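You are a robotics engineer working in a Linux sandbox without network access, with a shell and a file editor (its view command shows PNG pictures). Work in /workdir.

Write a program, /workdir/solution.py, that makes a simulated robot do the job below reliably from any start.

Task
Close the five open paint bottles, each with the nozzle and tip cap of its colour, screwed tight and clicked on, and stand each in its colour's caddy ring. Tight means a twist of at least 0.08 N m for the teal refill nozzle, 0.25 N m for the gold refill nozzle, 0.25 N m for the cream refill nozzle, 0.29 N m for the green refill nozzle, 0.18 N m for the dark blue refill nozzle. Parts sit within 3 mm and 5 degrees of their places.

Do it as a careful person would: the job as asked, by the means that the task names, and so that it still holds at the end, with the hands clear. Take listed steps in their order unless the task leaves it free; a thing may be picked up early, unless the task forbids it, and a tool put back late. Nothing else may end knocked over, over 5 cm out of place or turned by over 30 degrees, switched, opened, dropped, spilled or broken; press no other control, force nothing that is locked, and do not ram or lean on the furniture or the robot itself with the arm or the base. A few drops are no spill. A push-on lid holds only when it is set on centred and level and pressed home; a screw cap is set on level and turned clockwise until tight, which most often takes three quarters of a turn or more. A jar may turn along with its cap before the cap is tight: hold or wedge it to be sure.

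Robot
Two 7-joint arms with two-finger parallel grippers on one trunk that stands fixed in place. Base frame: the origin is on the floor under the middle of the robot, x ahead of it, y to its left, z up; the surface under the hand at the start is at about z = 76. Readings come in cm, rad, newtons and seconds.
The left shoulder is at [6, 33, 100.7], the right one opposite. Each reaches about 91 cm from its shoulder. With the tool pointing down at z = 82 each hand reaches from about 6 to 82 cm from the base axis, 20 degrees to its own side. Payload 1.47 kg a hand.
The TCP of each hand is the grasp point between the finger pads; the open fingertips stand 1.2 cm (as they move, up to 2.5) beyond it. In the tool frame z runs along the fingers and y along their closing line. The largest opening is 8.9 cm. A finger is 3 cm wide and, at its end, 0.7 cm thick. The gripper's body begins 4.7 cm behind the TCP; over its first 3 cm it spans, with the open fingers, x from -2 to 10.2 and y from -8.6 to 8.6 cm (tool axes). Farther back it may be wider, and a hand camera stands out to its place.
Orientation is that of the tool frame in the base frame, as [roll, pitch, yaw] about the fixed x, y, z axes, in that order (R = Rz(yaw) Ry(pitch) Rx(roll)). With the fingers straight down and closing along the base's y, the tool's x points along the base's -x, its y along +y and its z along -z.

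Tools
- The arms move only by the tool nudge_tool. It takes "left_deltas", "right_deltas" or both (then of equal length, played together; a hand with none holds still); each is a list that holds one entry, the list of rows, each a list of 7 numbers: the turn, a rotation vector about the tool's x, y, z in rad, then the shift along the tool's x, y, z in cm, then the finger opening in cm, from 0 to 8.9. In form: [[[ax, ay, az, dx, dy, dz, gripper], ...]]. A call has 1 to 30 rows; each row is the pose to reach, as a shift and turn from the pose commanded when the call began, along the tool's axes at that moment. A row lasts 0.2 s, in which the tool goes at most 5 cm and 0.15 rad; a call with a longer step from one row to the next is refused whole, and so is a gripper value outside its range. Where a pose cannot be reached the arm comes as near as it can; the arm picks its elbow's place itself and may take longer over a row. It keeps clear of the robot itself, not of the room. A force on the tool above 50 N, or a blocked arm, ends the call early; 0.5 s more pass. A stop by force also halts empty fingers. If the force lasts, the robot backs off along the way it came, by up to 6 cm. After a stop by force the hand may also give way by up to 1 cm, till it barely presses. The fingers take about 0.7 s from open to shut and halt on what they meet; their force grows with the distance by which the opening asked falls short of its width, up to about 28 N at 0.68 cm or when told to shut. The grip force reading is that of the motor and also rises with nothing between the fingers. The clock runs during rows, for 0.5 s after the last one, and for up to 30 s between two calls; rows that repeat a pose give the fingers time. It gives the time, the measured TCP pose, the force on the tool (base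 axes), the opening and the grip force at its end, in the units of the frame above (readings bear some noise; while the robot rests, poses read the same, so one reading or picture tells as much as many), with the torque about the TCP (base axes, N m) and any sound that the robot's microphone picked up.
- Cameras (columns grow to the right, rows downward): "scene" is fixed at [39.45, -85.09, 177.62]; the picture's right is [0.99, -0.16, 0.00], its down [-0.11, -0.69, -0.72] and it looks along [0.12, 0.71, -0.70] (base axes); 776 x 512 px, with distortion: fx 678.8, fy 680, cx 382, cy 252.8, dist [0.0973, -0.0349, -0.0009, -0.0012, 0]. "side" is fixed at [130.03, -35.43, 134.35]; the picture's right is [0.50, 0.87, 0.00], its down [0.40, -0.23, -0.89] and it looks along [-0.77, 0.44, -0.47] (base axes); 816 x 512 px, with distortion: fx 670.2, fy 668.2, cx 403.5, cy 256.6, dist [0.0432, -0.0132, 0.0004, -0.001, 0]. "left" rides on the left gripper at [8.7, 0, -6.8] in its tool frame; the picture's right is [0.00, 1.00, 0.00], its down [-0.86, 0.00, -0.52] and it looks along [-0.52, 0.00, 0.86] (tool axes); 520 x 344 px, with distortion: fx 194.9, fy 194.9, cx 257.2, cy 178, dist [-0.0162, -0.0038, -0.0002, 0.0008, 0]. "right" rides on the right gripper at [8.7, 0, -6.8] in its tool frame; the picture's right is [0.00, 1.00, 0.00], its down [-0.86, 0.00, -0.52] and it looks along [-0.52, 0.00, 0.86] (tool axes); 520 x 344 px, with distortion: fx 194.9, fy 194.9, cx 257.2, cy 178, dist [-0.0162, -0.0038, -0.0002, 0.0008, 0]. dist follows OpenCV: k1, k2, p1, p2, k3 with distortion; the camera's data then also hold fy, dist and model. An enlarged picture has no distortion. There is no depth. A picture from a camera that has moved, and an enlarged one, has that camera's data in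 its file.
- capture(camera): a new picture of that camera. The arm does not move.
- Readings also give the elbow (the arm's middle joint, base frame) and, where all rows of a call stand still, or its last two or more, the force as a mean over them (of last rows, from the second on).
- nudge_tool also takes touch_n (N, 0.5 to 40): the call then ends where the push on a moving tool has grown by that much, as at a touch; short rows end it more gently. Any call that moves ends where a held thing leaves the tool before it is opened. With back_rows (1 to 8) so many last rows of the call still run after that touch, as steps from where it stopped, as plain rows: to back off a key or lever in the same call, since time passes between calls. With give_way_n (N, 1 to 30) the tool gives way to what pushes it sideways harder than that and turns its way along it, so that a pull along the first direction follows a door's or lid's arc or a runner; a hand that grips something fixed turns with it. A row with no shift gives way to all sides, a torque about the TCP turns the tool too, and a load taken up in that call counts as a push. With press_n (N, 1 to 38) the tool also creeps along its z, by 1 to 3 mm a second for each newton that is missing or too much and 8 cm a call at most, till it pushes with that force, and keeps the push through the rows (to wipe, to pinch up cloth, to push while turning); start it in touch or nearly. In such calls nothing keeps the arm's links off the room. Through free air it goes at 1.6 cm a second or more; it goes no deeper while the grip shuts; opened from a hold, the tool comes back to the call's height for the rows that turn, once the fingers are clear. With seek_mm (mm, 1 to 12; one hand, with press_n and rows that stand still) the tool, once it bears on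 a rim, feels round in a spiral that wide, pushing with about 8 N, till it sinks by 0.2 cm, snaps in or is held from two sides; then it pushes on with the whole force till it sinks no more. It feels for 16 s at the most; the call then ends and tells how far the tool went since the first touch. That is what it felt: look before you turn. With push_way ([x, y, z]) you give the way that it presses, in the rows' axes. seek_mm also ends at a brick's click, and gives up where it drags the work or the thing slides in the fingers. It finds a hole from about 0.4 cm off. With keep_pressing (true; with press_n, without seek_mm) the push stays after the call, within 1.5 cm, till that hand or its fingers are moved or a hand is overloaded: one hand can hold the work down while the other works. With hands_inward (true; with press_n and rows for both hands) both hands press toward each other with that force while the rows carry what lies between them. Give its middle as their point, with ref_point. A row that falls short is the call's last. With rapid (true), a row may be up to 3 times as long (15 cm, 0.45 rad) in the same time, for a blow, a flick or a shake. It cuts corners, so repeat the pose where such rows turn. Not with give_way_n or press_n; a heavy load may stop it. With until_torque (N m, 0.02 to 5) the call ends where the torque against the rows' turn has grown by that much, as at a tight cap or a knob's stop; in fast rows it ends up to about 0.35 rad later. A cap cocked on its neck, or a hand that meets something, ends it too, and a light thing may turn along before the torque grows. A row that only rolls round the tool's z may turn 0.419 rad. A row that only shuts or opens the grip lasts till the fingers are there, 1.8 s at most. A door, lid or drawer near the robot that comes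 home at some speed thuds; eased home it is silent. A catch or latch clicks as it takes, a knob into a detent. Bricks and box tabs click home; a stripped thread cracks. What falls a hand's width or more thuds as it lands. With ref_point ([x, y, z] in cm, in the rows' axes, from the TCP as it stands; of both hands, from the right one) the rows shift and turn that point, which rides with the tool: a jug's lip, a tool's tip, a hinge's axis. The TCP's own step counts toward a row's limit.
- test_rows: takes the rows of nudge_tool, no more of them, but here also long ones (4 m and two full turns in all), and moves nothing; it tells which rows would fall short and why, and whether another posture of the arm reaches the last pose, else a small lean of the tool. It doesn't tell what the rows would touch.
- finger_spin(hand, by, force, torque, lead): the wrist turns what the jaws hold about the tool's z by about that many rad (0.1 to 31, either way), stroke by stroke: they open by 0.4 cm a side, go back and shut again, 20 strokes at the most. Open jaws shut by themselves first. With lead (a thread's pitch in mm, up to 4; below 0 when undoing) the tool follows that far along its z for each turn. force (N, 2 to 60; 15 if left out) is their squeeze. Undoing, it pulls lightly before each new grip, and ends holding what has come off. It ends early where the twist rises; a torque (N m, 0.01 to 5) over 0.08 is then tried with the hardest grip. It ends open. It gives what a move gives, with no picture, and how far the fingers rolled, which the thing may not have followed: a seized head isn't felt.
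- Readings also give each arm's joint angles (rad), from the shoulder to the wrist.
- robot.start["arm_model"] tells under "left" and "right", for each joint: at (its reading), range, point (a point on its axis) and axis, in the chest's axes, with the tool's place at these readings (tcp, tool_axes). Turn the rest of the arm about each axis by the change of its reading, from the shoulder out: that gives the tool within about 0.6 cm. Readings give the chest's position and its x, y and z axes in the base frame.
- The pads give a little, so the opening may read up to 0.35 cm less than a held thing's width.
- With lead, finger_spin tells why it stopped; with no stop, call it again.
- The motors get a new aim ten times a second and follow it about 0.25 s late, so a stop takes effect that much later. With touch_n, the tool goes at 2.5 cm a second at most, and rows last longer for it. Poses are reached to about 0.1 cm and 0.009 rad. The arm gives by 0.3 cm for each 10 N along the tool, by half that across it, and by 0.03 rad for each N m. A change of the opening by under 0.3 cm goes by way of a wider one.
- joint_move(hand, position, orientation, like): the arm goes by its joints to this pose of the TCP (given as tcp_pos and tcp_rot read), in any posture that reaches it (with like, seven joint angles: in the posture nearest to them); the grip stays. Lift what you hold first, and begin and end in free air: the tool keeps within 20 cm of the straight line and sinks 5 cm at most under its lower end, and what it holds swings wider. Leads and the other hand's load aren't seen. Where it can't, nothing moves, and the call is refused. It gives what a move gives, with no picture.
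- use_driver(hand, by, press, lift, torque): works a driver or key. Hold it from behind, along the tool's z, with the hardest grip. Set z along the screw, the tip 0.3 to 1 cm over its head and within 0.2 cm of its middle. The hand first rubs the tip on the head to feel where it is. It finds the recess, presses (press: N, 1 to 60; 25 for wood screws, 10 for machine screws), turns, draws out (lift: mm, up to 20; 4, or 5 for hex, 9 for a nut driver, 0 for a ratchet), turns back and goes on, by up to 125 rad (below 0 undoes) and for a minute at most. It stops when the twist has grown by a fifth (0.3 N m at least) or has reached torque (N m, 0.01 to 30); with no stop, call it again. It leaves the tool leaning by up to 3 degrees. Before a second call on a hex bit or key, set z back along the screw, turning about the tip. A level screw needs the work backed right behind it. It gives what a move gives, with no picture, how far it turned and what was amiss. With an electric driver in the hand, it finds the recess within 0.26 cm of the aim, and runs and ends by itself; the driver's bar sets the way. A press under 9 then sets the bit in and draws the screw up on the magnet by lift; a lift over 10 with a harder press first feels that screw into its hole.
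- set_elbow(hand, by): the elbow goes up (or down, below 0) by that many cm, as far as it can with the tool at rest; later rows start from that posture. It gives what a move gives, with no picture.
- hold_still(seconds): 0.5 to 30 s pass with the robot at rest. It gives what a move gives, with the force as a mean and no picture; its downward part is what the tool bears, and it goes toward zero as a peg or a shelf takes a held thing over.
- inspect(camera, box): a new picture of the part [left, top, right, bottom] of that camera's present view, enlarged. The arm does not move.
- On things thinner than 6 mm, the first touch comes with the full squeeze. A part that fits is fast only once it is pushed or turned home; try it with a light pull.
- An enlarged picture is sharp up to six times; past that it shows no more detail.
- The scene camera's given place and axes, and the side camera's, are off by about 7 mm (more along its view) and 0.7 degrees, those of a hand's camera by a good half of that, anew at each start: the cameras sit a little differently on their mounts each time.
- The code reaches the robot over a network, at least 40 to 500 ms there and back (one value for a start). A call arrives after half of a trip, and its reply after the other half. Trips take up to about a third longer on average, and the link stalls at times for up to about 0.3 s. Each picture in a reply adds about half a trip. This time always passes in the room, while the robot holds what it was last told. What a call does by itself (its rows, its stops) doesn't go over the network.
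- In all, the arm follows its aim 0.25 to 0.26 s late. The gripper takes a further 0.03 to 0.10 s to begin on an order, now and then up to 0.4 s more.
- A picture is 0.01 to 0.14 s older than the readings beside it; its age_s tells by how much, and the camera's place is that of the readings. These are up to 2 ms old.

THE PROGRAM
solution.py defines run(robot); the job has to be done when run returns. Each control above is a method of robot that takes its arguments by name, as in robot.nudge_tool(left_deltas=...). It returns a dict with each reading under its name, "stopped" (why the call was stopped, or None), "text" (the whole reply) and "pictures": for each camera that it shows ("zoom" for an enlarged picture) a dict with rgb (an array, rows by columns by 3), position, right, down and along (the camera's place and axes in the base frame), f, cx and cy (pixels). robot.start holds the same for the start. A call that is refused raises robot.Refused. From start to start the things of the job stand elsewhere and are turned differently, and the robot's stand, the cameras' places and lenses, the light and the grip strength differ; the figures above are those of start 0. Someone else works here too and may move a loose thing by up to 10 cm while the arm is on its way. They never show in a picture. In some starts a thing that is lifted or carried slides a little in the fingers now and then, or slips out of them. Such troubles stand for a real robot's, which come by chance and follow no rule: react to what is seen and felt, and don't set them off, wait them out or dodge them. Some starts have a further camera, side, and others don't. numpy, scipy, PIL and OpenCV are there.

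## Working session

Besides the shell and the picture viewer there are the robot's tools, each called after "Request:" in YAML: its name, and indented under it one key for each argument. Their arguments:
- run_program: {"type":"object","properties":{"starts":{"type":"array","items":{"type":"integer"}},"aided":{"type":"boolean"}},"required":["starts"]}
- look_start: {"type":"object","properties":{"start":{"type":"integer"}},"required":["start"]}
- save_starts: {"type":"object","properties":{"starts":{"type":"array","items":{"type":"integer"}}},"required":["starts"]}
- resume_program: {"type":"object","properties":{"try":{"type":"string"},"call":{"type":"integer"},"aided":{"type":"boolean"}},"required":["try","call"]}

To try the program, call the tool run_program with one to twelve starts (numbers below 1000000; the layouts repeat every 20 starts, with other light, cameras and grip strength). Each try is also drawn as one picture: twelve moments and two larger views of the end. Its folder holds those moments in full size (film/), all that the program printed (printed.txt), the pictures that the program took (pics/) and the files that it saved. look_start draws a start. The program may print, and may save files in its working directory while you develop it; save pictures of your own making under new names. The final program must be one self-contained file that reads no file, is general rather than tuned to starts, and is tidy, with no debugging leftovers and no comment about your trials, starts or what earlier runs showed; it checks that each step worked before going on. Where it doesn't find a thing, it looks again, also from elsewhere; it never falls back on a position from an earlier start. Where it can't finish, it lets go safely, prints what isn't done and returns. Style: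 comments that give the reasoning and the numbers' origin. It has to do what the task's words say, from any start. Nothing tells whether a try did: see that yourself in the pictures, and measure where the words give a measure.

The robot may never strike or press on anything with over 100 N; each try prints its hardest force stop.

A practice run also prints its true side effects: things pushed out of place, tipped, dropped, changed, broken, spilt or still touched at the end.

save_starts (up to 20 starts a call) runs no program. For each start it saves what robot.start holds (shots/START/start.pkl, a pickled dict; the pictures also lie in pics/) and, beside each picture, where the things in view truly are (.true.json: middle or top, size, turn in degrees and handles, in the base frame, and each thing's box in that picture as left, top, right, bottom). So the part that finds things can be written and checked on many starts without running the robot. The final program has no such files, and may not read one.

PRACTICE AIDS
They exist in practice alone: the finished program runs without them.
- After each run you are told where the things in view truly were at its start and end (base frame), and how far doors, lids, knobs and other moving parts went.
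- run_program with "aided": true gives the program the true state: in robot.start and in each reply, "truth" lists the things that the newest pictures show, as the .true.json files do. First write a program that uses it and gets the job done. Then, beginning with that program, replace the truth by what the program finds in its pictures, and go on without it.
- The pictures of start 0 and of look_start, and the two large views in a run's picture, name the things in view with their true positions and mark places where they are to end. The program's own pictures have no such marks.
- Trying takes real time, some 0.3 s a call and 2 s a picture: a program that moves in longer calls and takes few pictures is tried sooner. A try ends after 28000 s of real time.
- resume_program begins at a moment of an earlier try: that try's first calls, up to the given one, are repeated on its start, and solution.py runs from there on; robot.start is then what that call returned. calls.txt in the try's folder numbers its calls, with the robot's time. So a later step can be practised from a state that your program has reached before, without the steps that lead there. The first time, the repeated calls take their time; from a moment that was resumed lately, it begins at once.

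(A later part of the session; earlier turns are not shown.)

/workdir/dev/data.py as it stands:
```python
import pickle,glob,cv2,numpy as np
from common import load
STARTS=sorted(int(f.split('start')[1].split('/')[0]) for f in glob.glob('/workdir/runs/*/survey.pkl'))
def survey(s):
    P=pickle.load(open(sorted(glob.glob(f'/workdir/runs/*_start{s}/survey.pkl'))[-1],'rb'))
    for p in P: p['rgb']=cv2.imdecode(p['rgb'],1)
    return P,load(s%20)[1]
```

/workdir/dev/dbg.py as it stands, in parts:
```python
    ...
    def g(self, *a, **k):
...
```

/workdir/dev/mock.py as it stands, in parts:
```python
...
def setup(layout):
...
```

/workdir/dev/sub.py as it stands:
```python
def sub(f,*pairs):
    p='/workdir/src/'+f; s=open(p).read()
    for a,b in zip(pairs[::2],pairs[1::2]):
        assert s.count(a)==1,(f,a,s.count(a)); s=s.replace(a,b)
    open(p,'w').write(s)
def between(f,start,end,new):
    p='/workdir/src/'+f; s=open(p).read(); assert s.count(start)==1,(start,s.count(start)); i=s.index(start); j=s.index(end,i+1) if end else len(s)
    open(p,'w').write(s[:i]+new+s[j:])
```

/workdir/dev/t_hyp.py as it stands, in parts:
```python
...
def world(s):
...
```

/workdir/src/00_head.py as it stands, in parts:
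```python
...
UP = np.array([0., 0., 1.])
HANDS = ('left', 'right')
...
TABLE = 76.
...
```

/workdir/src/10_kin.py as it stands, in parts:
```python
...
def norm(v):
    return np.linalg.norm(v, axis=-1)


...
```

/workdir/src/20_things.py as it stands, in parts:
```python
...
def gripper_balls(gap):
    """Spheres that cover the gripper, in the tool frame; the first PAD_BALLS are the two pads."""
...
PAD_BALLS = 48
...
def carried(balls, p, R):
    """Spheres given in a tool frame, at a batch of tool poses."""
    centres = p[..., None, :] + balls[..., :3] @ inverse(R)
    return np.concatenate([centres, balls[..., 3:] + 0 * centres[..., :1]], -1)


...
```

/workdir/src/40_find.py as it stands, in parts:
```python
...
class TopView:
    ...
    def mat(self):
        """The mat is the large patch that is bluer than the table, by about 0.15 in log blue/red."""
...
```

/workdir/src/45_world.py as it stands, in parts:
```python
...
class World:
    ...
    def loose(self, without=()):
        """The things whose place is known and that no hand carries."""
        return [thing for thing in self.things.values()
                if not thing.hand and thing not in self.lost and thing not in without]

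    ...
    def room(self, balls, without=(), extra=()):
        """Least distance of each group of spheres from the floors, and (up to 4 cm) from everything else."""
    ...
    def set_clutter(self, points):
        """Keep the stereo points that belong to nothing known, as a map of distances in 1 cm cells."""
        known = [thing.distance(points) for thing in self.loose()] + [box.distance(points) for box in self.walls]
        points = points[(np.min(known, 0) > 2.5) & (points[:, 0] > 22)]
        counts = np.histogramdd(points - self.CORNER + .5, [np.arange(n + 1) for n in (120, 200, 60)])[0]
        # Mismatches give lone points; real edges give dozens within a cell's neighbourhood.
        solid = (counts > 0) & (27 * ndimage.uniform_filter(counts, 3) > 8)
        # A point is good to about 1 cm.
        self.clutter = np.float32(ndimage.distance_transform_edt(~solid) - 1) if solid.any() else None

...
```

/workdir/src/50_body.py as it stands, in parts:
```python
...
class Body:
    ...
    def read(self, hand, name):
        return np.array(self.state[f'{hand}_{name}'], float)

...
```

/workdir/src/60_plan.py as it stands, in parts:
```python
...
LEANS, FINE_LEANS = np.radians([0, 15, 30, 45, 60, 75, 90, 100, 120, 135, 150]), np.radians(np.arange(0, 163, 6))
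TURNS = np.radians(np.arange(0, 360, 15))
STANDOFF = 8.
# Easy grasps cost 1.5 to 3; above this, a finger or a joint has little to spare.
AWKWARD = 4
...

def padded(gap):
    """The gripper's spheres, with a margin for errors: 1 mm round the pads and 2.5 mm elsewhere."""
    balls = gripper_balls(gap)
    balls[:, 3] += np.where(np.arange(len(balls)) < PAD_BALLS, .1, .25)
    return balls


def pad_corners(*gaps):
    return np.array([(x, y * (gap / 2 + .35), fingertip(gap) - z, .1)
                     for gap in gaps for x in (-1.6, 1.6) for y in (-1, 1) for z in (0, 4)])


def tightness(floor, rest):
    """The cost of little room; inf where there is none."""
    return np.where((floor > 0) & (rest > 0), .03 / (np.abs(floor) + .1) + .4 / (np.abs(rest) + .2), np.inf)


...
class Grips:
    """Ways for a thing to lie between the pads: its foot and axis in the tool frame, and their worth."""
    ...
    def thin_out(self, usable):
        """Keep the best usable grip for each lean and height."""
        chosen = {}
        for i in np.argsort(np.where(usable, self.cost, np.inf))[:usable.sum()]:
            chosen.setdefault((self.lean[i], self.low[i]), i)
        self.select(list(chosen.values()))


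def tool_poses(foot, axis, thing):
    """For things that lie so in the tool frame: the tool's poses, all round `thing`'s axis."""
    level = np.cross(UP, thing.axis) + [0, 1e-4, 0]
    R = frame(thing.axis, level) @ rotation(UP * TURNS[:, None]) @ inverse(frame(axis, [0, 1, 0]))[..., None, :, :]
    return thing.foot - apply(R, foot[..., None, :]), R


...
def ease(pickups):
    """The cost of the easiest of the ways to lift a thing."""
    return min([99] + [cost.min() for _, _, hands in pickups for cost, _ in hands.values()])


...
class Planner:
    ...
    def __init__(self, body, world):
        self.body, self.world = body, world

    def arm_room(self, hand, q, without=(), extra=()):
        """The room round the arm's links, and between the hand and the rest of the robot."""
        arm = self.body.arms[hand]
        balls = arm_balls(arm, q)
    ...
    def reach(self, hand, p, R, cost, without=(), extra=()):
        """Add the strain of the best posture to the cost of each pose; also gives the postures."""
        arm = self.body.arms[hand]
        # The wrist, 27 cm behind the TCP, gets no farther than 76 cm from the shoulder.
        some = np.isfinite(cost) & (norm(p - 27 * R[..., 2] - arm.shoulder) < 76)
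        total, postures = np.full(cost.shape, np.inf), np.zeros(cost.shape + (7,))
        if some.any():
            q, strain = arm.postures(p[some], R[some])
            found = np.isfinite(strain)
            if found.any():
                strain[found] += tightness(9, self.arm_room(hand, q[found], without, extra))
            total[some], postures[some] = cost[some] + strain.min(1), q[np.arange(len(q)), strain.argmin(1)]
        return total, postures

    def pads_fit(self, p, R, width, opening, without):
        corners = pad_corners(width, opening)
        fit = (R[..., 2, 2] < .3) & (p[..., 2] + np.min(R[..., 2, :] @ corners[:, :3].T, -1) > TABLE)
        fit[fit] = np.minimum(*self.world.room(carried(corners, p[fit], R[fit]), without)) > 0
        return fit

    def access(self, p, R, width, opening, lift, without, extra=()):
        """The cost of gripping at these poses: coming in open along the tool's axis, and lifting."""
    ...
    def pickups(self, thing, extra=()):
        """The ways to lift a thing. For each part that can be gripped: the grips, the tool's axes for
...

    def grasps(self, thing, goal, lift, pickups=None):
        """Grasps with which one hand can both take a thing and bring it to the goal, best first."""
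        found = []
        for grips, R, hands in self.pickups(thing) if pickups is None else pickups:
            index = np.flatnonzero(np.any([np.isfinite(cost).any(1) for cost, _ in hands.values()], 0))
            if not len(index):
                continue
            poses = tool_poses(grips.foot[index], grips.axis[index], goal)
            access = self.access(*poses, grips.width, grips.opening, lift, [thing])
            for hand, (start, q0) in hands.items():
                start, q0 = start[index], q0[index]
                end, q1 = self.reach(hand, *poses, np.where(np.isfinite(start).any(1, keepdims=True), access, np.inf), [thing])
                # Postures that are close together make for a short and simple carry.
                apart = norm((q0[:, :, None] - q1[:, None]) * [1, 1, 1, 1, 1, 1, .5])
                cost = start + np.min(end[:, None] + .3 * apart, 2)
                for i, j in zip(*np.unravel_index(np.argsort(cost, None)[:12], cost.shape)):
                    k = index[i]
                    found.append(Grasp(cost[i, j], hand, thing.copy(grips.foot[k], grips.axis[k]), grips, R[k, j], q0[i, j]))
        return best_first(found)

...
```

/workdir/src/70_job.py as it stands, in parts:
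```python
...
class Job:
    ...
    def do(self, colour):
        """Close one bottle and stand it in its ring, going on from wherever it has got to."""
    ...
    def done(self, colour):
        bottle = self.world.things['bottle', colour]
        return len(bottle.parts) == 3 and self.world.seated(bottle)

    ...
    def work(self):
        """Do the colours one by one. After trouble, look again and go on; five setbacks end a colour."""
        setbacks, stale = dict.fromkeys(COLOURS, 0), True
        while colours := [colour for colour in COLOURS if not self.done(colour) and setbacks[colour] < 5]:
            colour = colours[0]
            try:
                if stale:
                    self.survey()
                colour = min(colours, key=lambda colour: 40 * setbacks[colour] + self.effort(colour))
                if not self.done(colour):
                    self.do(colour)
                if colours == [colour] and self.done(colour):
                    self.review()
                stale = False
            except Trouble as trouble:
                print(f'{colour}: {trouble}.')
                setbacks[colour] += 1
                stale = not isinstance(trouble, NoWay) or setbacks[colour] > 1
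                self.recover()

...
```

```bash
cd /workdir; cat dev/sub.py dev/build.py dev/dbg.py; cat /tmp/t3.py; cat dev/lg.sh; cat dev/env.py
```

```text
def sub(f,*pairs):
    p='/workdir/src/'+f; s=open(p).read()
    for a,b in zip(pairs[::2],pairs[1::2]):
        assert s.count(a)==1,(f,a,s.count(a)); s=s.replace(a,b)
    open(p,'w').write(s)
def between(f,start,end,new):
    p='/workdir/src/'+f; s=open(p).read(); assert s.count(start)==1,(start,s.count(start)); i=s.index(start); j=s.index(end,i+1) if end else len(s)
    open(p,'w').write(s[:i]+new+s[j:])
# python dev/build.py            -> final program
# python dev/build.py MAXCALLS MAXTROUBLE [extra.py] -> with dev logging
import sys,glob
parts=[open(p).read().rstrip('\n')+'\n' for p in sorted(glob.glob('/workdir/src/*.py'))]
if len(sys.argv)>1:
    parts.append(f'_MAXCALLS, _MAXTROUBLE = {sys.argv[1]}, {sys.argv[2]}\n'+open('/workdir/dev/dbg.py').read())
    parts+=[open(p).read() for p in sys.argv[3:]]
open('/workdir/solution.py','w').write('\n\n'.join(parts))
# ======== DEV ONLY: logging
import pickle, time, traceback, os
np.set_printoptions(precision=2, suppress=True, linewidth=200)
_LOG = open('log.txt', 'w'); _S = dict(n=0, t=0, truth={}, m=0, t0=time.time(), depth=0, job=None)
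_TN = {'bottle': ' refill bottle', 'nozzle': ' refill nozzle', 'cap': ' tip cap'}
def _log(*a): print(' ' * _S['depth'] + ' '.join(map(str, a)), file=_LOG, flush=True)
_call = Body.call
def _dcall(self, name, **k):
    _S['n'] += 1
    if _S['n'] > _MAXCALLS: raise KeyboardInterrupt('too many calls')
    try: r = _call(self, name, **k)
    except Trouble as e:
        _S['n'] -= 1; _log('REFUSED', name, e, k if name == 'joint_move' else '', self.posture(k.get('hand', 'left'))); raise
    for t in r.get('truth') or []: _S['truth'][t['name']] = dict(t, n=_S['n'])
    if name == 'inspect': return r
    _S['last'] = r
    h = k.get('hand') or ('left' if 'left_deltas' in k else 'right')
    rows = k.get(h + '_deltas'); opts = {a: b for a, b in k.items() if not a.endswith('deltas') and name == 'nudge_tool'}
    extra = [l for l in r['text'].split('\n') if l and not l.startswith(('left', 'right', 'chest', 't:', 'stopped'))]
    _log(f"#{_S['n']} t{r['t']:.0f} {name[:5]} {h[0]}", f'{len(rows[0])}r {np.array(rows[0][-1])}' if rows else '', opts or '', '->', np.array(r[h + '_tcp_pos']), 'F', r[h + '_contact_force'], 'T', r[h + '_torque'][2],
         'g', r[h + '_finger_gap'], 'q7', r[h + '_joint angles'][6], (r['stopped'] or '')[:90], ' | '.join(extra)[:260] if extra and ('reach' in r['text'] or 'heard' in r['text']) else '')
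    return r
Body.call = _dcall
_rows = Body.rows
def _drows(self, hand, rows, **o):
    p, R = self.commanded[hand]; rows = np.asarray(rows, float); r = _rows(self, hand, rows, **o)
    e = self.pose(hand)[0] - p - R @ rows[-1, 3:]
    if norm(e) > .22: _log('  #   off commanded', e)
    return r
Body.rows = _drows
def _err(thing, view=None):
    T = _S['truth'].get(thing.colour + _TN.get(thing.kind, '?'))
    if not T: return ''
    t = _S['job'].body.held(thing.hand) if thing.hand else thing
    return f"err {t.middle - T['centre']} tilt {t.tilt:.1f}/{T['tilt']} age {_S['n'] - T['n']}"
def _draw(view, things, others):
    im = view.rgb.copy(); eye = view.camera()[0]
    for t in things:
        t = view.place(t)[0]; X, a, b = t.contour(eye); ok = view.shows(X + .05 * a, others)
        for x, o, bb in zip(view.pixels(X), ok, b):
            if np.abs(x).max() < 5000: cv2.circle(im, tuple(np.int32(x + .5).tolist()), 1, ((255, 0, 255) if bb else (255, 0, 0)) if o else (0, 0, 255), -1)
    return cv2.resize(im, (520, 344))
def _pack(views):
    out = []
    for v in views:
        w = View.__new__(View); w.__dict__.update(v.__dict__); w.rgb = cv2.imencode('.jpg', v.rgb, [1, 96])[1]; out.append(_plain(w))
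    return out
def _plain(o):
    if isinstance(o, (list, tuple)): return [_plain(a) for a in o]
    if isinstance(o, Thing): return dict(_c='Thing', **{k: v for k, v in o.__dict__.items() if k != 'shape'})
    if isinstance(o, (View, Box, PoseError, Balls)): return dict(_c=type(o).__name__, **{k: _plain(v) for k, v in o.__dict__.items()})
    return o
_measure = Eyes.measure
def _dmeasure(self, things, views, *a, **k):
    _S['m'] += 1; before = [t.copy() for t in things]; others = self.world.balls(things)
    rec = dict(n=_S['n'], things=_plain(before), views=_pack(views), a=a, k=k, others=others, truth=dict(_S['truth']))
    try: return _measure(self, things, views, *a, **k)
    finally:
        for t, b in zip(things, before):
            _log(f"M{_S['m']} {t} moved {t.middle - b.middle} turn {np.degrees(norm(t.axis - b.axis)):.1f} rate", ' '.join('%.2f/%.1f' % rate(t, [v], others, [o for o in things if o is not t]) for v in views), _err(t))
        os.makedirs('m', exist_ok=True); rec['after'] = _plain([t.copy() for t in things]); pickle.dump(rec, open(f"m/{_S['m']:03d}.pkl", 'wb'))
        cv2.imwrite(f"m/{_S['m']:03d}.jpg", np.hstack([_draw(v, things, others) for v in views[:2]])[..., ::-1])
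Eyes.measure = _dmeasure
def _world(w):
    return dict(things={k: _plain(t) for k, t in w.things.items()}, lost=[k for k, t in w.things.items() if t in w.lost], clutter=None if w.clutter is None else np.float16(w.clutter),
                **{k: _plain(getattr(w, k)) for k in ('mat', 'strip', 'base', 'board', 'pegs', 'samples')})
_locate = Eyes.locate
def _dlocate(self, views, triples):
    t0 = time.process_time()
    pickle.dump(dict(views=_pack(views), triples=[_pack(t) for t in triples], world=_world(self.world), truth=dict(_S['truth'])), open(f"survey{_S['n']}.pkl", 'wb'))
    try: return _locate(self, views, triples)
    finally:
        w = self.world; _log('LOCATE cpu %.0f' % (time.process_time() - t0), 'mounts', [m.value * [1, 1, 1, 57, 57, 57] for m in self.mounts.values()])
        pickle.dump(dict(_world(w), mounts=[m.value for m in self.mounts.values()]), open(f"world{_S['n']}.pkl", 'wb'))
        for t in w.things.values():
            _log('  ', t, 'LOST' if t in w.lost else f'{t.foot} b {w.belief(t, w.best_views(views, t.middle, 10), t):.2f} ' + _err(t))
Eyes.locate = _dlocate
def _wrap(cls, name):
    f = getattr(cls, name)
    def g(self, *a, **k):
        _log(f'> {name}', *[x for x in a if isinstance(x, (str, Thing, int, float))], '(%.0f)' % (time.time() - _S['t0'])); _S['depth'] += 1
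        try:
            r = f(self, *a, **k)
            if isinstance(r, Grasp): _log('grasp', r.hand, 'cost %.1f lean %.0f dip %.0f h %.1f' % (r.cost, np.degrees(np.arctan2(r.held.axis[0], -r.held.axis[2])), np.degrees(np.arccos(-r.R[2, 2].clip(-1, 1))), -r.held.foot @ r.held.axis))
            return r
        except Trouble as e:
            if not hasattr(e, 'seen'): e.seen = 1; _log('TROUBLE', e)
            raise
        finally: _S['depth'] -= 1
    setattr(cls, name, g)
for _n in 'review make_room press_again park survey watch clasp take back_out let_go carry set_down shift line_up fit_on press tighten screw do recover rescue'.split():
    if hasattr(Job, _n): _wrap(Job, _n)
_init = Job.__init__
def _dinit(self, robot):
    _init(self, robot); _S['job'] = self
Job.__init__ = _dinit
if _MAXTROUBLE:
    _recover = Job.recover
    def _drecover(self):
        _S['rec'] = _S.get('rec', 0) + 1
        if _S['rec'] > _MAXTROUBLE: raise KeyboardInterrupt('too much trouble')
        return _recover(self)
    Job.recover = _drecover
_run = run
def run(robot):
    try: _run(robot)
    except KeyboardInterrupt as e: print('ABORT', e)
    except Exception: _log(traceback.format_exc()); print(traceback.format_exc()[-600:])
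    print('calls', _S['n'], 'real %.0f' % (time.time() - _S['t0']), 'cpu %.0f' % time.process_time())
__name__='x'; exec(open('/workdir/dev/mock.py').read())
ims=[]
for l,key in ((1,('nozzle','gold')),(3,('nozzle','cream')),(12,('nozzle','cream'))):
    m,job=setup(l); W=job.world; t=W.things[key]; t0=time.time(); pk=job.planner.pickups(t); t1=time.time()
    g=job.planner.grasps(t,t,.3,pk); print(l,t,t.foot,t.axis,'%.1f %.1f'%(t1-t0,time.time()-t1),'ease %.1f'%ease(pk),[(x.hand,round(x.cost,1),round(np.degrees(np.arctan2(x.held.axis[0],-x.held.axis[2]))),round(np.degrees(np.arccos(-x.R[2,2])))) for x in g[:6]])
    if not g: continue
    p,R=aim(g[0].R,g[0].held,t); B=carried(padded(g[0].opening),p,R); print(W.room(B,[t]))
    im=np.full((500,520,3),255,np.uint8); f=lambda X:(int((X[0]-t.foot[0]+20)*20),int(490-(X[2]-76)*20))
    c=np.argwhere(W.clutter<-.5)+W.CORNER
    for x in c[np.abs(c[:,1]-t.foot[1])<9]: cv2.circle(im,f(x),20,(200,200,255),-1)
    for b in W.walls+W.floors:
        h=np.abs(b.axes[0])@b.half; cv2.rectangle(im,f(b.middle-[h,0,b.half[2]]),f(b.middle+[h,0,b.half[2]]),(0,120,0),1)
    r=W.things['ring','cream']; cv2.rectangle(im,f(r.foot-[2.74,0,0]),f(r.foot+[2.74,0,3.12]),(0,120,0),1)
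    for b in t.balls(): cv2.circle(im,f(b),int(b[3]*20),(255,0,0),-1)
    rr=np.minimum(*W.room(B[:,None],[t]))
    for b,x in zip(B,rr): cv2.circle(im,f(b),int(b[3]*20),(0,0,255) if x<0.15 else (0,0,0),1)
    ims.append(im)
cv2.imwrite('/tmp/a.png',np.hstack(ims))
#!/bin/bash
# short log: no moves, no survey
sed -n '/> do /,$p' /workdir/runs/$1/log.txt | grep -vE '^ *#|> park|> back_out|> let_go|^ {3,4}[a-z ]+(bottle|nozzle|cap|ring) (\[|LOST)' | sed 's/array//g; s/  */ /g' | cut -c1-170
import sys,glob,time; sys.path.insert(0,'/workdir/dev')
from data import *; from tile import tile
for _f in sorted(glob.glob('/workdir/src/*.py')): exec(compile(open(_f).read(),_f,'exec'))
np.set_printoptions(precision=2,suppress=True,linewidth=170)
COL=['teal','gold','cream','green','dark blue']
TN={'bottle':' refill bottle','nozzle':' refill nozzle','cap':' tip cap'}
def mkviews(s,zoom=True):
    P,tr=survey(s); st=load(s%20)[0]; arms={h:Arm(st,h) for h in HANDS}; mounts={h:PoseError([.4,.4,.6],.007) for h in HANDS}; V=[]; ST={}; WL=[]
    for p in P:
        if zoom is not None and p['zoom']!=zoom: continue
        r=p['state']; tools={h:(np.array(r[h+'_tcp_pos']),Rotation.from_euler('xyz',r[h+'_tcp_rot']).as_matrix()) for h in HANDS}
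        body=np.concatenate([np.r_[carried(gripper_balls(r[h+'_finger_gap']),*tools[h]),arm_balls(arms[h],r[h+'_joint angles'])] for h in HANDS])
        V.append(View(p,p['hand'],mounts[p['hand']],ST.setdefault(tuple(p['position']),PoseError([.06]*3,.0012)),tools,body,[],WL)); V[-1].zoom=p['zoom']
    return V,mounts,tr
def draw(view,things,z=3,crop=None,others=np.zeros((0,4)),balls=False):
    im=cv2.resize(view.rgb,None,fx=z,fy=z,interpolation=cv2.INTER_CUBIC); eye=view.camera()[0]
    if balls:
        for b in view.body:
            d=(b[:3]-eye)@view.camera()[1][:,2]
            if d>b[3]+.5:
                uv=(view.pixels(b[:3])+.5)*z
                if np.abs(uv).max()<5000: cv2.circle(im,tuple(np.int32(uv).tolist()),int(b[3]*view.f/d*z),(0,255,255),1)
    for t in things:
        t=view.place(t)[0]; X,a,b=t.contour(eye); ok=view.shows(X+.05*a,others)
        for x,o,bb in zip((view.pixels(X)+.5)*z,ok,b):
            if np.abs(x).max()<5000: cv2.circle(im,tuple(np.int32(x).tolist()),1,((255,0,255) if bb else (255,0,0)) if o else (0,0,255),-1)
    if crop:
        t=view.place(things[0])[0]; c=(view.pixels(t.middle)+.5)*z
        im=cv2.getRectSubPix(im,(crop,crop),tuple(map(float,c)))
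    return im
def truething(tr,c,k):
    t=tr[c+TN[k]]; return Thing(k,c,np.array(t['centre'])-UP*SHAPES[k].height/2),t['tilt']
def unplain(o):
    if isinstance(o,list): return [unplain(a) for a in o]
    if isinstance(o,dict) and '_c' in o:
        c=globals()[o['_c']]; x=c.__new__(c); x.__dict__.update({k:unplain(v) for k,v in o.items() if k!='_c'})
        if c is Thing: x.shape=SHAPES[x.kind]
        if c is View: x.rgb=cv2.imdecode(x.rgb,1); x.pads=getattr(x,'pads',[])
        if c is Box: x.doubt=getattr(x,'doubt',.25)
        return x
    return o
def share(views):
    """restore the sharing of mounts and stances"""
    M={};S={}
    for v in views: v.mount=M.setdefault(v.hand,v.mount); v.stance=S.setdefault(tuple(v.origin),v.stance)
    return M
def loadworld(d):
    if isinstance(d,str): d=pickle.load(open(d,'rb'))
    W=World(); W.things={k:unplain(t) for k,t in d['things'].items()}; W.lost={W.things[k] for k in d['lost']}
    W.clutter=None if d['clutter'] is None else np.float32(d['clutter'])
    for k in ('mat','strip','base','board','pegs','samples'): setattr(W,k,unplain(d.get(k)))
    return W
def loadsurvey(f):
    d=pickle.load(open(f,'rb')); V=unplain(d['views']); T=unplain(d['triples']); E=Eyes.__new__(Eyes); E.world=loadworld(d['world']); E.mounts=share(V+sum(T,[])); return E,V,T,d['truth']
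def terr(t,tr):
    T=tr.get(t.colour+TN.get(t.kind,'?')); return f"err {t.middle-T['centre']} tilt {t.tilt:.1f}/{T['tilt']}" if T else ''
def loadmeasure(f):
    d=pickle.load(open(f,'rb')); d['views']=unplain(d['views']); share(d['views']); d['things']=unplain(d['things']); d['after']=unplain(d['after']); return d
```

```bash
cd /workdir; cat dev/mock.py; cat dev/t_loc.py; ls runs | tail -30; ls /tmp/*.pkl | head -40
```

```text
# kinematic mock of the robot: checks planning and job logic with true positions
exec(open('/workdir/dev/env.py').read())
import os,traceback,warnings; warnings.simplefilter('ignore')
class Refused(Exception): pass
class Mock:
    Refused=Refused
    def __init__(s,layout):
        s.start,s.tr=load(layout); s.arms={h:Arm(s.start,h) for h in HANDS}
        s.q={h:np.array(s.start[h+'_joint angles']) for h in HANDS}; s.gap=dict.fromkeys(HANDS,8.9); s.t=0; s.n=0; s.turned=0; s.tight=False; s.minroom=9
    def reply(s,stopped=None,text=''):
        r=dict(stopped=stopped,text=text,t=s.t); s.n+=1
        for h in HANDS:
            p,R=s.arms[h].forward(s.q[h])[:2]
            r.update({h+'_tcp_pos':p,h+'_tcp_rot':Rotation.from_matrix(R).as_euler('xyz'),h+'_joint angles':s.q[h],h+'_finger_gap':s.gap[h],h+'_contact_force':[0,0,0],h+'_torque':[0,0,.5*s.tight]})
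        return r
    def joint_move(s,hand,position,orientation,like):
        q,ok=s.arms[hand].follow(np.array(like),np.array([position]),Rotation.from_euler('xyz',orientation).as_matrix()[None])
        if not ok: raise Refused('unreachable')
        s.q[hand]=q[0]; s.t+=3; s.swings=getattr(s,'swings',0)+bool(s.job.body.load[hand]); return s.reply()
    def nudge_tool(s,left_deltas=None,right_deltas=None,touch_n=None,press_n=None,until_torque=None):
        h='left' if left_deltas else 'right'; rows=np.array((left_deltas or right_deltas)[0]); arm=s.arms[h]; job=s.job
        assert len(rows)<=30 and 0<=rows[0,6]<=8.9
        d=np.diff(np.r_[np.zeros((1,7)),rows],axis=0); Rs=np.r_[np.eye(3)[None],rotation(rows[:,:3])]; a=norm(rotvec(inverse(Rs[:-1])@Rs[1:]))
        assert norm(d[:,3:6]).max()<=5 and a.max()<=(.419 if not rows[:,[0,1,3,4,5]].any() else .15),(norm(d[:,3:6]).max(),a.max())
        p,R=arm.forward(s.q[h])[:2]; s.t+=.5+.2*len(rows)
        if rows[0,6]>0: s.gap[h]=rows[0,6]; s.tight=False
        elif not rows[:,:6].any():
            tip=p+R[:,2]*1.5; t=min(job.world.loose(),key=lambda t:t.distance(tip)); s.gap[h]={'bottle':4.25 if (tip-t.foot)@t.axis<10.8 else 2.45,'nozzle':2.45,'cap':1.22}[t.kind]
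        for row in rows:
            q,ok=arm.follow(s.q[h],(p+R@row[3:6])[None],(R@rotation(row[:3]))[None])
            if not ok: return s.reply(None,'out of reach')
            s.q[h]=q[0]; L=job.body.load[h]
            if touch_n and L and (R@row[3:6])[2]<0:
                pp,RR=arm.forward(s.q[h])[:2]; hd=L.copy(pp+RR@L.foot,RR@L.axis); seat=job.world.seat(L)
                z=seat[1].foot[2] if seat and norm((seat[1].foot-hd.foot)[:2])<1 else job.world.resting(L,hd.middle,None if hd.tilt<45 else 0.)[-1].foot[2]
                if hd.foot[2]<z+.05: return s.reply('touch','heard: snap')
            if until_torque and s.turned+row[2]>9: s.turned=0; s.tight=True; return s.reply('torque')
        if until_torque: s.turned+=rows[-1,2]
        return s.reply()
def setup(layout):
    m=Mock(layout); job=m.job=Job(m); W=job.world; tr=m.tr
    src=[s for s in STARTS if s%20==layout]
    d=pickle.load(open(f'/workdir/dev/worlds/{src[0] if src else 126}.pkl','rb'))
    c=tr['bottle caddy']; yaw=np.radians(c['yaw']); off=np.zeros(3); 
    for k,col in enumerate(COL): W.put(W.things['ring',col],Thing('ring',col,np.r_[c['centre'][:2],78]+(k-2)*6*heading(yaw)))
    W.set_base(); rng=np.random.default_rng(layout)
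    for kind in TN:
        for col in COL:
            T=tr[col+TN[kind]]; a=np.radians(T['tilt']); y=1.5 if kind=='bottle' and T['tilt']>45 else 0. if T['tilt']<45 else rng.uniform(0,6.28)
            ax=d['axes'][kind,col] if src else np.sin(a)*heading(y)+np.cos(a)*UP
            if not T['tilt']: ax=UP
            W.put(W.things[kind,col],Thing(kind,col,np.array(T['centre'])-ax*SHAPES[kind].height/2,ax))
    if src:
        W.mat,W.strip,W.board=[upright_box(*b) for b in d['boxes']]; W.set_samples(d['points']); W.set_clutter(d['points'])
        feet = W.strip.middle + np.outer(np.arange(-9, 10, 4.5), W.strip.axes[:, 0]); W.pegs = Balls(np.array([(*foot[:2], W.strip.top + h, .35) for foot in feet for h in (.35, 1.)]))
    return m,job
def mockrun(layout):
    m,job=setup(layout); job.surveys=1; t0=time.time()
    for h in HANDS: job.surveys=0; job.park(h); job.surveys=1
    job.survey=lambda:[job.park(h) for h in HANDS]; job.eyes.zoom=lambda*a:None; job.eyes.measure=lambda*a:None
    oc=job.clasp
    def clasp(gs,thing,*a):
        g=oc(gs,thing,*a); print('  %s:%s c%.1f lean%.0f dip%.0f h%.1f #%d @%s'%(str(thing)[:2]+thing.kind[0].upper()+'v'*hasattr(g,'turner'),g.hand[0],g.cost,np.degrees(np.arctan2(g.held.axis[0],-g.held.axis[2])),np.degrees(np.arccos(-g.R[2,2].clip(-1,1))),-g.held.foot@g.held.axis,gs.index(g),np.round(thing.foot[:2])),end='\n' if len(thing.parts)==3 else ''); return g
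    job.clasp=clasp; ow=job.watch
    def watch(*a):
        r=ow(*a)
        if not r: print(' NOWATCH',end='')
        return r
    job.watch=watch
    orec=job.recover
    def recover():
        e=sys.exc_info()[1]
        if e and os.environ.get('TB'): print('   TB',[f.name for f in traceback.extract_tb(e.__traceback__)])
        orec()
    job.recover=recover
    job.work(); print('layout',layout,'done',[job.done(c) for c in COL],'calls',m.n,'sim t %.0f'%m.t,'loaded swings',m.swings,'cpu %.0f'%(time.time()-t0),flush=True)
if __name__=='__main__':
    for l in map(int,sys.argv[1:]): mockrun(l)
exec(open('/workdir/dev/env.py').read())
for f in sys.argv[1:]:
    E,V,T,tr=loadsurvey(f); t0=time.time(); E.locate(V,T); W=E.world; print(f,'cpu %.0f'%(time.time()-t0))
    for kind in SEEN:
        print(' ',kind,end=': ')
        for t in W.things.values():
            if t.kind==kind:
                T_=tr.get(t.colour+TN.get(kind,'?'))
                print('LOST' if t in W.lost else '%.2f'%W.belief(t,W.best_views(V,t.middle,10),t)+(' (e%.2f%s)'%(norm(t.middle-T_['centre']),' t%.0f/%.0f'%(t.tilt,T_['tilt']) if t.tilt or T_['tilt'] else '') if T_ else ''),end='  ')
        print(flush=True)
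008_start100
008_start101
008_start102
008_start103
008_start104
008_start108
008_start110
008_start112
008_start114
008_start115
008_start116
008_start117
009_start121
009_start123
009_start126
009_start130
009_start132
009_start134
009_start136
009_start137
010_start0
010_start10
010_start11
011_start0
011_start11
011_start9
012_start0
013_start0
013_start11
013_start9
/tmp/hyp121.pkl
/tmp/hyp123.pkl
/tmp/hyp126.pkl
/tmp/hyp130.pkl
/tmp/hyp132.pkl
/tmp/hyp134.pkl
/tmp/hyp136.pkl
/tmp/hyp137.pkl
/tmp/world121.pkl
/tmp/world123.pkl
/tmp/world126.pkl
/tmp/world130.pkl
/tmp/world132.pkl
/tmp/world134.pkl
/tmp/world136.pkl
/tmp/world137.pkl
```

```bash
cd /workdir; export OMP_NUM_THREADS=1 OPENBLAS_NUM_THREADS=1; python - <<'E'
exec(open('dev/sub.py').read())
sub('45_world.py', """        # A point is good to about 1 cm.
""","""        # Specks that stand alone are mismatches too: real things fill 60 cells or more.
        groups = ndimage.label(ndimage.binary_dilation(solid, iterations=2))[0]
        solid &= np.bincount(groups[solid], minlength=groups.max() + 1)[groups] > 20
        # A point is good to about 1 cm.
""")
E
timeout 300 python /tmp/t3.py
```

```text
1 gold nozzle [71.8  7.2 76. ] [0. 0. 1.] 0.2 0.0 ease 2.1 [('left', np.float64(3.3), -15, 15), ('left', np.float64(3.5), -15, 15), ('left', np.float64(3.6), -15, 15), ('left', np.float64(3.8), 45, 45), ('right', np.float64(4.6), 45, 45), ('right', np.float64(7.2), -15, 15)]
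(np.float64(0.278613975856544), np.float64(0.27891467389363744))
3 cream nozzle [79.34  3.61 77.66] [ 0.93 -0.05 -0.36] 2.9 0.0 ease 3.4 [('left', np.float64(5.5), -132, 21), ('left', np.float64(5.6), -132, 21), ('left', np.float64(5.6), -132, 21), ('left', np.float64(6.2), 144, 33), ('left', np.float64(6.3), -132, 21), ('right', np.float64(8.9), 144, 33)]
(np.float64(0.14255635623449336), np.float64(0.2901627371338029))
12 cream nozzle [ 74.87 -11.56  77.63] [ 0.92  0.17 -0.35] 1.1 0.0 ease 99.0 []
```

```bash
cd /workdir; export OMP_NUM_THREADS=1 OPENBLAS_NUM_THREADS=1; cat > /tmp/t4.py <<'E'
__name__='x'; exec(open('/workdir/dev/mock.py').read())
m,job=setup(12); W=job.world; t=W.things['nozzle','cream']; P=job.planner
print('board',W.board.middle,W.board.axes[:,0],W.board.half,'samples',W.samples.middle,W.samples.half,'base',W.base.middle,W.base.axes[:,0], 'mat', W.mat.middle, W.mat.half)
c=np.argwhere(W.clutter<-.5)+W.CORNER; print('clutter near',c[norm(c-t.foot)<25])
def test(tag):
    pk=P.pickups(t); print(tag,'%.1f'%ease(pk),[(len(g.cost),) for g,_,_ in pk])
test('all')
for name in ('clutter','samples','board'):
    k=getattr(W,name); setattr(W,name,None); test('no '+name); setattr(W,name,k)
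for kind in ('ring','bottle'):
    rs=[x for x in W.things.values() if x.kind==kind]; W.lost|=set(rs); test('no '+kind); W.lost-=set(rs)
print([ (str(x),x.foot) for x in W.loose() if norm(x.foot-t.foot)<20])
E
timeout 300 python /tmp/t4.py
```

```text
board [90.01 -4.49 82.73] [ 1. -0.  0.] [15.   46.99  1.65] samples [85.01 -5.06 86.63] [ 9.   13.5   2.25] base [64.1 -5.2 76.5] [-0.02 -1.    0.  ] mat [54.6  -5.09 75.9 ] [38.25 16.69  0.9 ]
clutter near []
all 99.0 [(627,)]
no clutter 99.0 [(627,)]
no samples 99.0 [(627,)]
no board 1.7 [(869,)]
no ring 99.0 [(627,)]
no bottle 99.0 [(627,)]
[('dark blue bottle', array([55.7 , -7.5 , 76.83])), ('cream nozzle', array([ 74.87, -11.56,  77.63])), ('gold ring', array([64.2,  0.8, 78. ])), ('cream ring', array([64.1, -5.2, 78. ])), ('green ring', array([ 64. , -11.2,  78. ])), ('dark blue ring', array([ 63.89, -17.2 ,  78.  ]))]
```

```bash
cd /workdir; export OMP_NUM_THREADS=1 OPENBLAS_NUM_THREADS=1; cat > /tmp/t4.py <<'E'
__name__='x'; exec(open('/workdir/dev/mock.py').read())
m,job=setup(12); W=job.world; t=W.things['nozzle','cream']; P=job.planner
g=Grips(t,'nozzle',FINE_LEANS); print(len(g.cost))
p,R=tool_poses(g.foot,g.axis,t); fit_=P.pads_fit(p,R,g.width,g.opening,[t]); print(fit_.sum())
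i,j=np.nonzero(fit_); pp,RR=p[fit_],R[fit_]
fl,rest=W.room(carried(padded(g.opening),pp,RR),[t]); print(((fl>0)&(rest>0)).sum())
acc=P.access(p,R,g.width,g.opening,.3,[t]); print(np.isfinite(acc).sum())
for k in np.argsort(-np.minimum(fl,rest))[:25]:
    print('lean %.0f low %.1f cost %.2f dip %.0f turn %d'%(np.degrees(g.lean[i[k]]),g.low[i[k]],g.cost[i[k]],np.degrees(np.arccos(-RR[k,2,2])),j[k]),pp[k],'%.2f %.2f'%(fl[k],rest[k]),acc[i[k],j[k]])
E
timeout 300 python /tmp/t4.py
```

```text
15799
3175
2
1
lean 150 low -3.6 cost 1.14 dip 40 turn 12 [ 73.81 -11.76  79.1 ] 0.18 0.19 1.5792431495701373
lean -132 low -4.0 cost 1.66 dip 22 turn 0 [ 73.51 -11.82  79.12] 0.24 0.01 inf
lean 144 low -3.6 cost 1.07 dip 34 turn 12 [ 73.86 -11.75  79.09] 0.14 -0.02 inf
lean 156 low -3.2 cost 1.01 dip 46 turn 12 [ 74.22 -11.69  79.36] 0.47 -0.05 inf
lean 150 low -3.4 cost 1.06 dip 40 turn 12 [ 74.05 -11.72  79.22] 0.29 -0.07 inf
lean 156 low -3.2 cost 1.11 dip 46 turn 12 [ 74.28 -11.67  79.53] 0.65 -0.12 inf
lean 156 low -3.4 cost 1.11 dip 46 turn 12 [ 73.98 -11.73  79.24] 0.36 -0.16 inf
lean 156 low -3.2 cost 1.11 dip 47 turn 13 [ 74.34 -12.08  79.48] 0.00 -0.17 inf
lean 150 low -3.2 cost 0.85 dip 40 turn 12 [ 74.23 -11.69  79.15] 0.22 -0.22 inf
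lean 156 low -3.2 cost 0.91 dip 46 turn 12 [ 74.15 -11.7   79.18] 0.29 -0.22 inf
lean 156 low -3.1 cost 0.80 dip 46 turn 12 [ 74.39 -11.65  79.29] 0.41 -0.23 inf
lean 156 low -3.1 cost 0.70 dip 46 turn 12 [ 74.33 -11.67  79.11] 0.23 -0.28 inf
lean 156 low -3.1 cost 0.94 dip 46 turn 12 [ 74.46 -11.64  79.47] 0.59 -0.30 inf
lean 138 low -3.8 cost 1.17 dip 28 turn 12 [ 73.71 -11.78  79.14] 0.22 -0.31 inf
lean 156 low -3.4 cost 1.02 dip 46 turn 12 [ 73.91 -11.74  79.06] 0.18 -0.34 inf
lean 156 low -3.2 cost 0.81 dip 46 turn 12 [ 74.09 -11.71  79.  ] 0.12 -0.40 inf
lean 156 low -3.1 cost 1.09 dip 47 turn 13 [ 74.59 -12.08  79.59] 0.11 -0.42 inf
lean 156 low -3.2 cost 1.11 dip 47 turn 11 [ 74.19 -11.28  79.48] 0.00 -0.61 inf
lean 162 low -3.1 cost 1.18 dip 52 turn 12 [ 74.43 -11.65  79.68] 0.87 -0.74 inf
lean 162 low -2.9 cost 1.11 dip 52 turn 11 [ 74.5  -11.17  79.56] 0.15 -0.77 inf
lean 162 low -3.1 cost 1.18 dip 52 turn 11 [ 74.33 -11.2   79.62] 0.21 -0.80 inf
lean 162 low -2.9 cost 1.11 dip 52 turn 12 [ 74.61 -11.61  79.61] 0.81 -0.80 inf
lean 162 low -3.2 cost 1.15 dip 52 turn 11 [ 74.1  -11.3   79.52] 0.11 -0.81 inf
lean 162 low -3.1 cost 1.18 dip 52 turn 13 [ 74.5  -12.1   79.62] 0.21 -0.85 inf
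lean 162 low -3.2 cost 1.15 dip 52 turn 12 [ 74.19 -11.69  79.57] 0.76 -0.85 inf
```

```bash
cd /workdir; export OMP_NUM_THREADS=1 OPENBLAS_NUM_THREADS=1; python - <<'E'
exec(open('dev/sub.py').read())
between('60_plan.py','    def pads_fit(','    def grasps(','''    def fits(self, balls, p, R, without):
        """Whether these spheres of the tool are free at each pose; it must not point upward."""
        fit = (R[..., 2, 2] < .3) & (p[..., 2] + np.min(R[..., 2, :] @ balls[:, :3].T - balls[:, 3], -1) > TABLE)
        fit[fit] = np.minimum(*self.world.room(carried(balls, p[fit], R[fit]), without)) > 0
        return fit

    def access(self, p, R, width, opening, lift, without, extra=(), margin=MARGIN):
        """The cost of gripping at these poses: coming in open along the tool's axis, and lifting."""
        cost, some = np.full(p.shape[:-1], np.inf), self.fits(pad_corners(width, opening), p, R, without)
        if some.any():
            p, R = p[some][:, None], R[some][:, None]
            P = np.concatenate([p - np.outer([0, .2, .5, 1], STANDOFF) * R[..., 2], p + lift * UP], 1)
            floor, rest = self.world.room(carried(padded(opening, margin), P, R), without, extra)
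            # A steep tool is stiffer toward the table and keeps the wrist away from other things.
            cost[some] = tightness(floor.min(1), rest.min(1)) + .25 * np.arccos(-R[:, 0, 2, 2].clip(-1, 1)) ** 2
        return cost

    def pickups(self, thing, extra=()):
        """The ways to lift a thing. For each part that can be gripped: the grips, the tool's axes for
        each grip and each turn round the thing, and for each hand the costs and postures of these.
        Where none is easy, more grips are tried, with a slim margin and hardly any room to rise."""
        found = []
        for leans, lift, margin in ((LEANS, 1.2, MARGIN), (FINE_LEANS, .3, .08)):
            cramped = margin < MARGIN
            for kind in [kind for kind in thing.parts if kind == thing.kind or kind == 'nozzle']:
                grips = Grips(thing, kind, leans)
                size, poses = (grips.width, grips.opening), tool_poses(grips.foot, grips.axis, thing)
                fit = self.fits(pad_corners(*size), *poses, [thing])
                if cramped:
                    fit[fit] = self.fits(padded(grips.opening, margin + .1), *(a[fit] for a in poses), [thing])
                grips.thin_out(fit.any(1))
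                if len(grips.cost):
                    p, R = tool_poses(grips.foot, grips.axis, thing)
                    cost = grips.cost[:, None] + self.access(p, R, *size, lift, [thing], extra, margin) + .5 * cramped
                    found.append((grips, R, {hand: self.reach(hand, p, R, cost, [thing], extra) for hand in HANDS}))
            if ease(found) < AWKWARD - 1:
                break
        return found

''')
sub('60_plan.py','''def padded(gap):
    """The gripper's spheres, with a margin for errors: 1 mm round the pads and 2.5 mm elsewhere."""
    balls = gripper_balls(gap)
    balls[:, 3] += np.where(np.arange(len(balls)) < PAD_BALLS, .1, .25)
''','''def padded(gap, margin=MARGIN):
    """The gripper's spheres, with a margin for errors; the pads, whose size is best known, need less."""
    balls = gripper_balls(gap)
    balls[:, 3] += margin * np.where(np.arange(len(balls)) < PAD_BALLS, .4, 1)
''','STANDOFF = 8.\n','STANDOFF, MARGIN = 8., .25\n')
E
timeout 300 python /tmp/t3.py
```

```text
1 gold nozzle [71.8  7.2 76. ] [0. 0. 1.] 0.1 0.0 ease 2.1 [('left', np.float64(3.3), -15, 15), ('left', np.float64(3.5), -15, 15), ('left', np.float64(3.6), -15, 15), ('left', np.float64(3.8), 45, 45), ('right', np.float64(4.6), 45, 45), ('right', np.float64(7.2), -15, 15)]
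(np.float64(0.278613975856544), np.float64(0.27891467389363744))
3 cream nozzle [79.34  3.61 77.66] [ 0.93 -0.05 -0.36] 2.6 0.1 ease 2.8 [('left', np.float64(4.4), 150, 39), ('left', np.float64(4.4), 150, 39), ('left', np.float64(4.5), 150, 39), ('left', np.float64(4.5), 150, 39), ('left', np.float64(5.1), 156, 45), ('left', np.float64(5.2), 156, 45)]
(np.float64(0.20713725757477164), np.float64(0.41119814830330714))
12 cream nozzle [ 74.87 -11.56  77.63] [ 0.92  0.17 -0.35] 0.7 0.0 ease 3.1 [('right', np.float64(4.8), 150, 40), ('left', np.float64(10.2), 150, 40)]
(np.float64(0.17800313533830092), np.float64(0.18773603888144252))
```

```bash
cd /workdir; export OMP_NUM_THREADS=1 OPENBLAS_NUM_THREADS=1; python - <<'E'
exec(open('dev/sub.py').read())
sub('60_plan.py','''        self.body, self.world = body, world

    def arm_room''','''        self.body, self.world = body, world
        # Chance costs up to this size keep a second attempt from repeating the first.
        self.variety, self.chance = 0., np.random.default_rng(0)

    def arm_room''','''        return total, postures
''','''        return total + self.variety * self.chance.random(total.shape), postures
''')
sub('70_job.py','''                if not self.done(colour):
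                    self.do(colour)
''','''                self.planner.variety = .6 * setbacks[colour]
                if not self.done(colour):
                    self.do(colour)
''')
E
(TB=1 timeout 560 python dev/mock.py 1 3 6 10 > /tmp/m1.txt 2>&1 &) ; TB=1 timeout 560 python dev/mock.py 12 14 16 17 > /tmp/m2.txt 2>&1; sleep 5; grep -vE '^  [a-z]{2}[BNC]' /tmp/m1.txt /tmp/m2.txt | cut -c1-220; grep -h 'NOWATCH' /tmp/m1.txt /tmp/m2.txt | wc -l
```

```text
/tmp/m1.txt:layout 1 done [True, True, True, True, True] calls 542 sim t 1277 loaded swings 0 cpu 78
/tmp/m1.txt:layout 3 done [True, True, True, True, True] calls 523 sim t 1250 loaded swings 2 cpu 86
/tmp/m1.txt:   TB ['work', 'do', 'fit_on', 'take', 'clasp', 'clasp', 'slide', 'rows']
/tmp/m1.txt:While clearing up, the left arm fell short.
/tmp/m1.txt:gold: there is no way to carry the gold bottle on.
/tmp/m1.txt:   TB ['work', 'do', 'fit_on', 'carry']
/tmp/m1.txt:gold: there is no way to carry the gold bottle on.
/tmp/m1.txt:   TB ['work', 'do', 'fit_on', 'carry']
/tmp/m1.txt:gold: there is no way to carry the gold bottle on.
/tmp/m1.txt:   TB ['work', 'do', 'fit_on', 'carry']
/tmp/m1.txt:layout 6 done [True, True, True, True, True] calls 569 sim t 1320 loaded swings 2 cpu 96
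/tmp/m2.txt:gold: there is no way to carry the gold bottle on.
/tmp/m2.txt:   TB ['work', 'do', 'fit_on', 'carry']
/tmp/m2.txt:gold: there is no way to carry the gold bottle on.
/tmp/m2.txt:   TB ['work', 'do', 'fit_on', 'carry']
/tmp/m2.txt:gold: there is no way to carry the gold bottle on.
/tmp/m2.txt:   TB ['work', 'do', 'fit_on', 'carry']
/tmp/m2.txt:layout 12 done [True, True, True, True, True] calls 539 sim t 1280 loaded swings 0 cpu 83
/tmp/m2.txt:   TB ['work', 'do', 'fit_on', 'carry']
/tmp/m2.txt:layout 14 done [True, True, True, True, True] calls 548 sim t 1287 loaded swings 1 cpu 79
/tmp/m2.txt:layout 16 done [True, True, True, True, True] calls 528 sim t 1248 loaded swings 0 cpu 76
/tmp/m2.txt:layout 17 done [True, True, True, True, True] calls 503 sim t 1167 loaded swings 0 cpu 77
0
```

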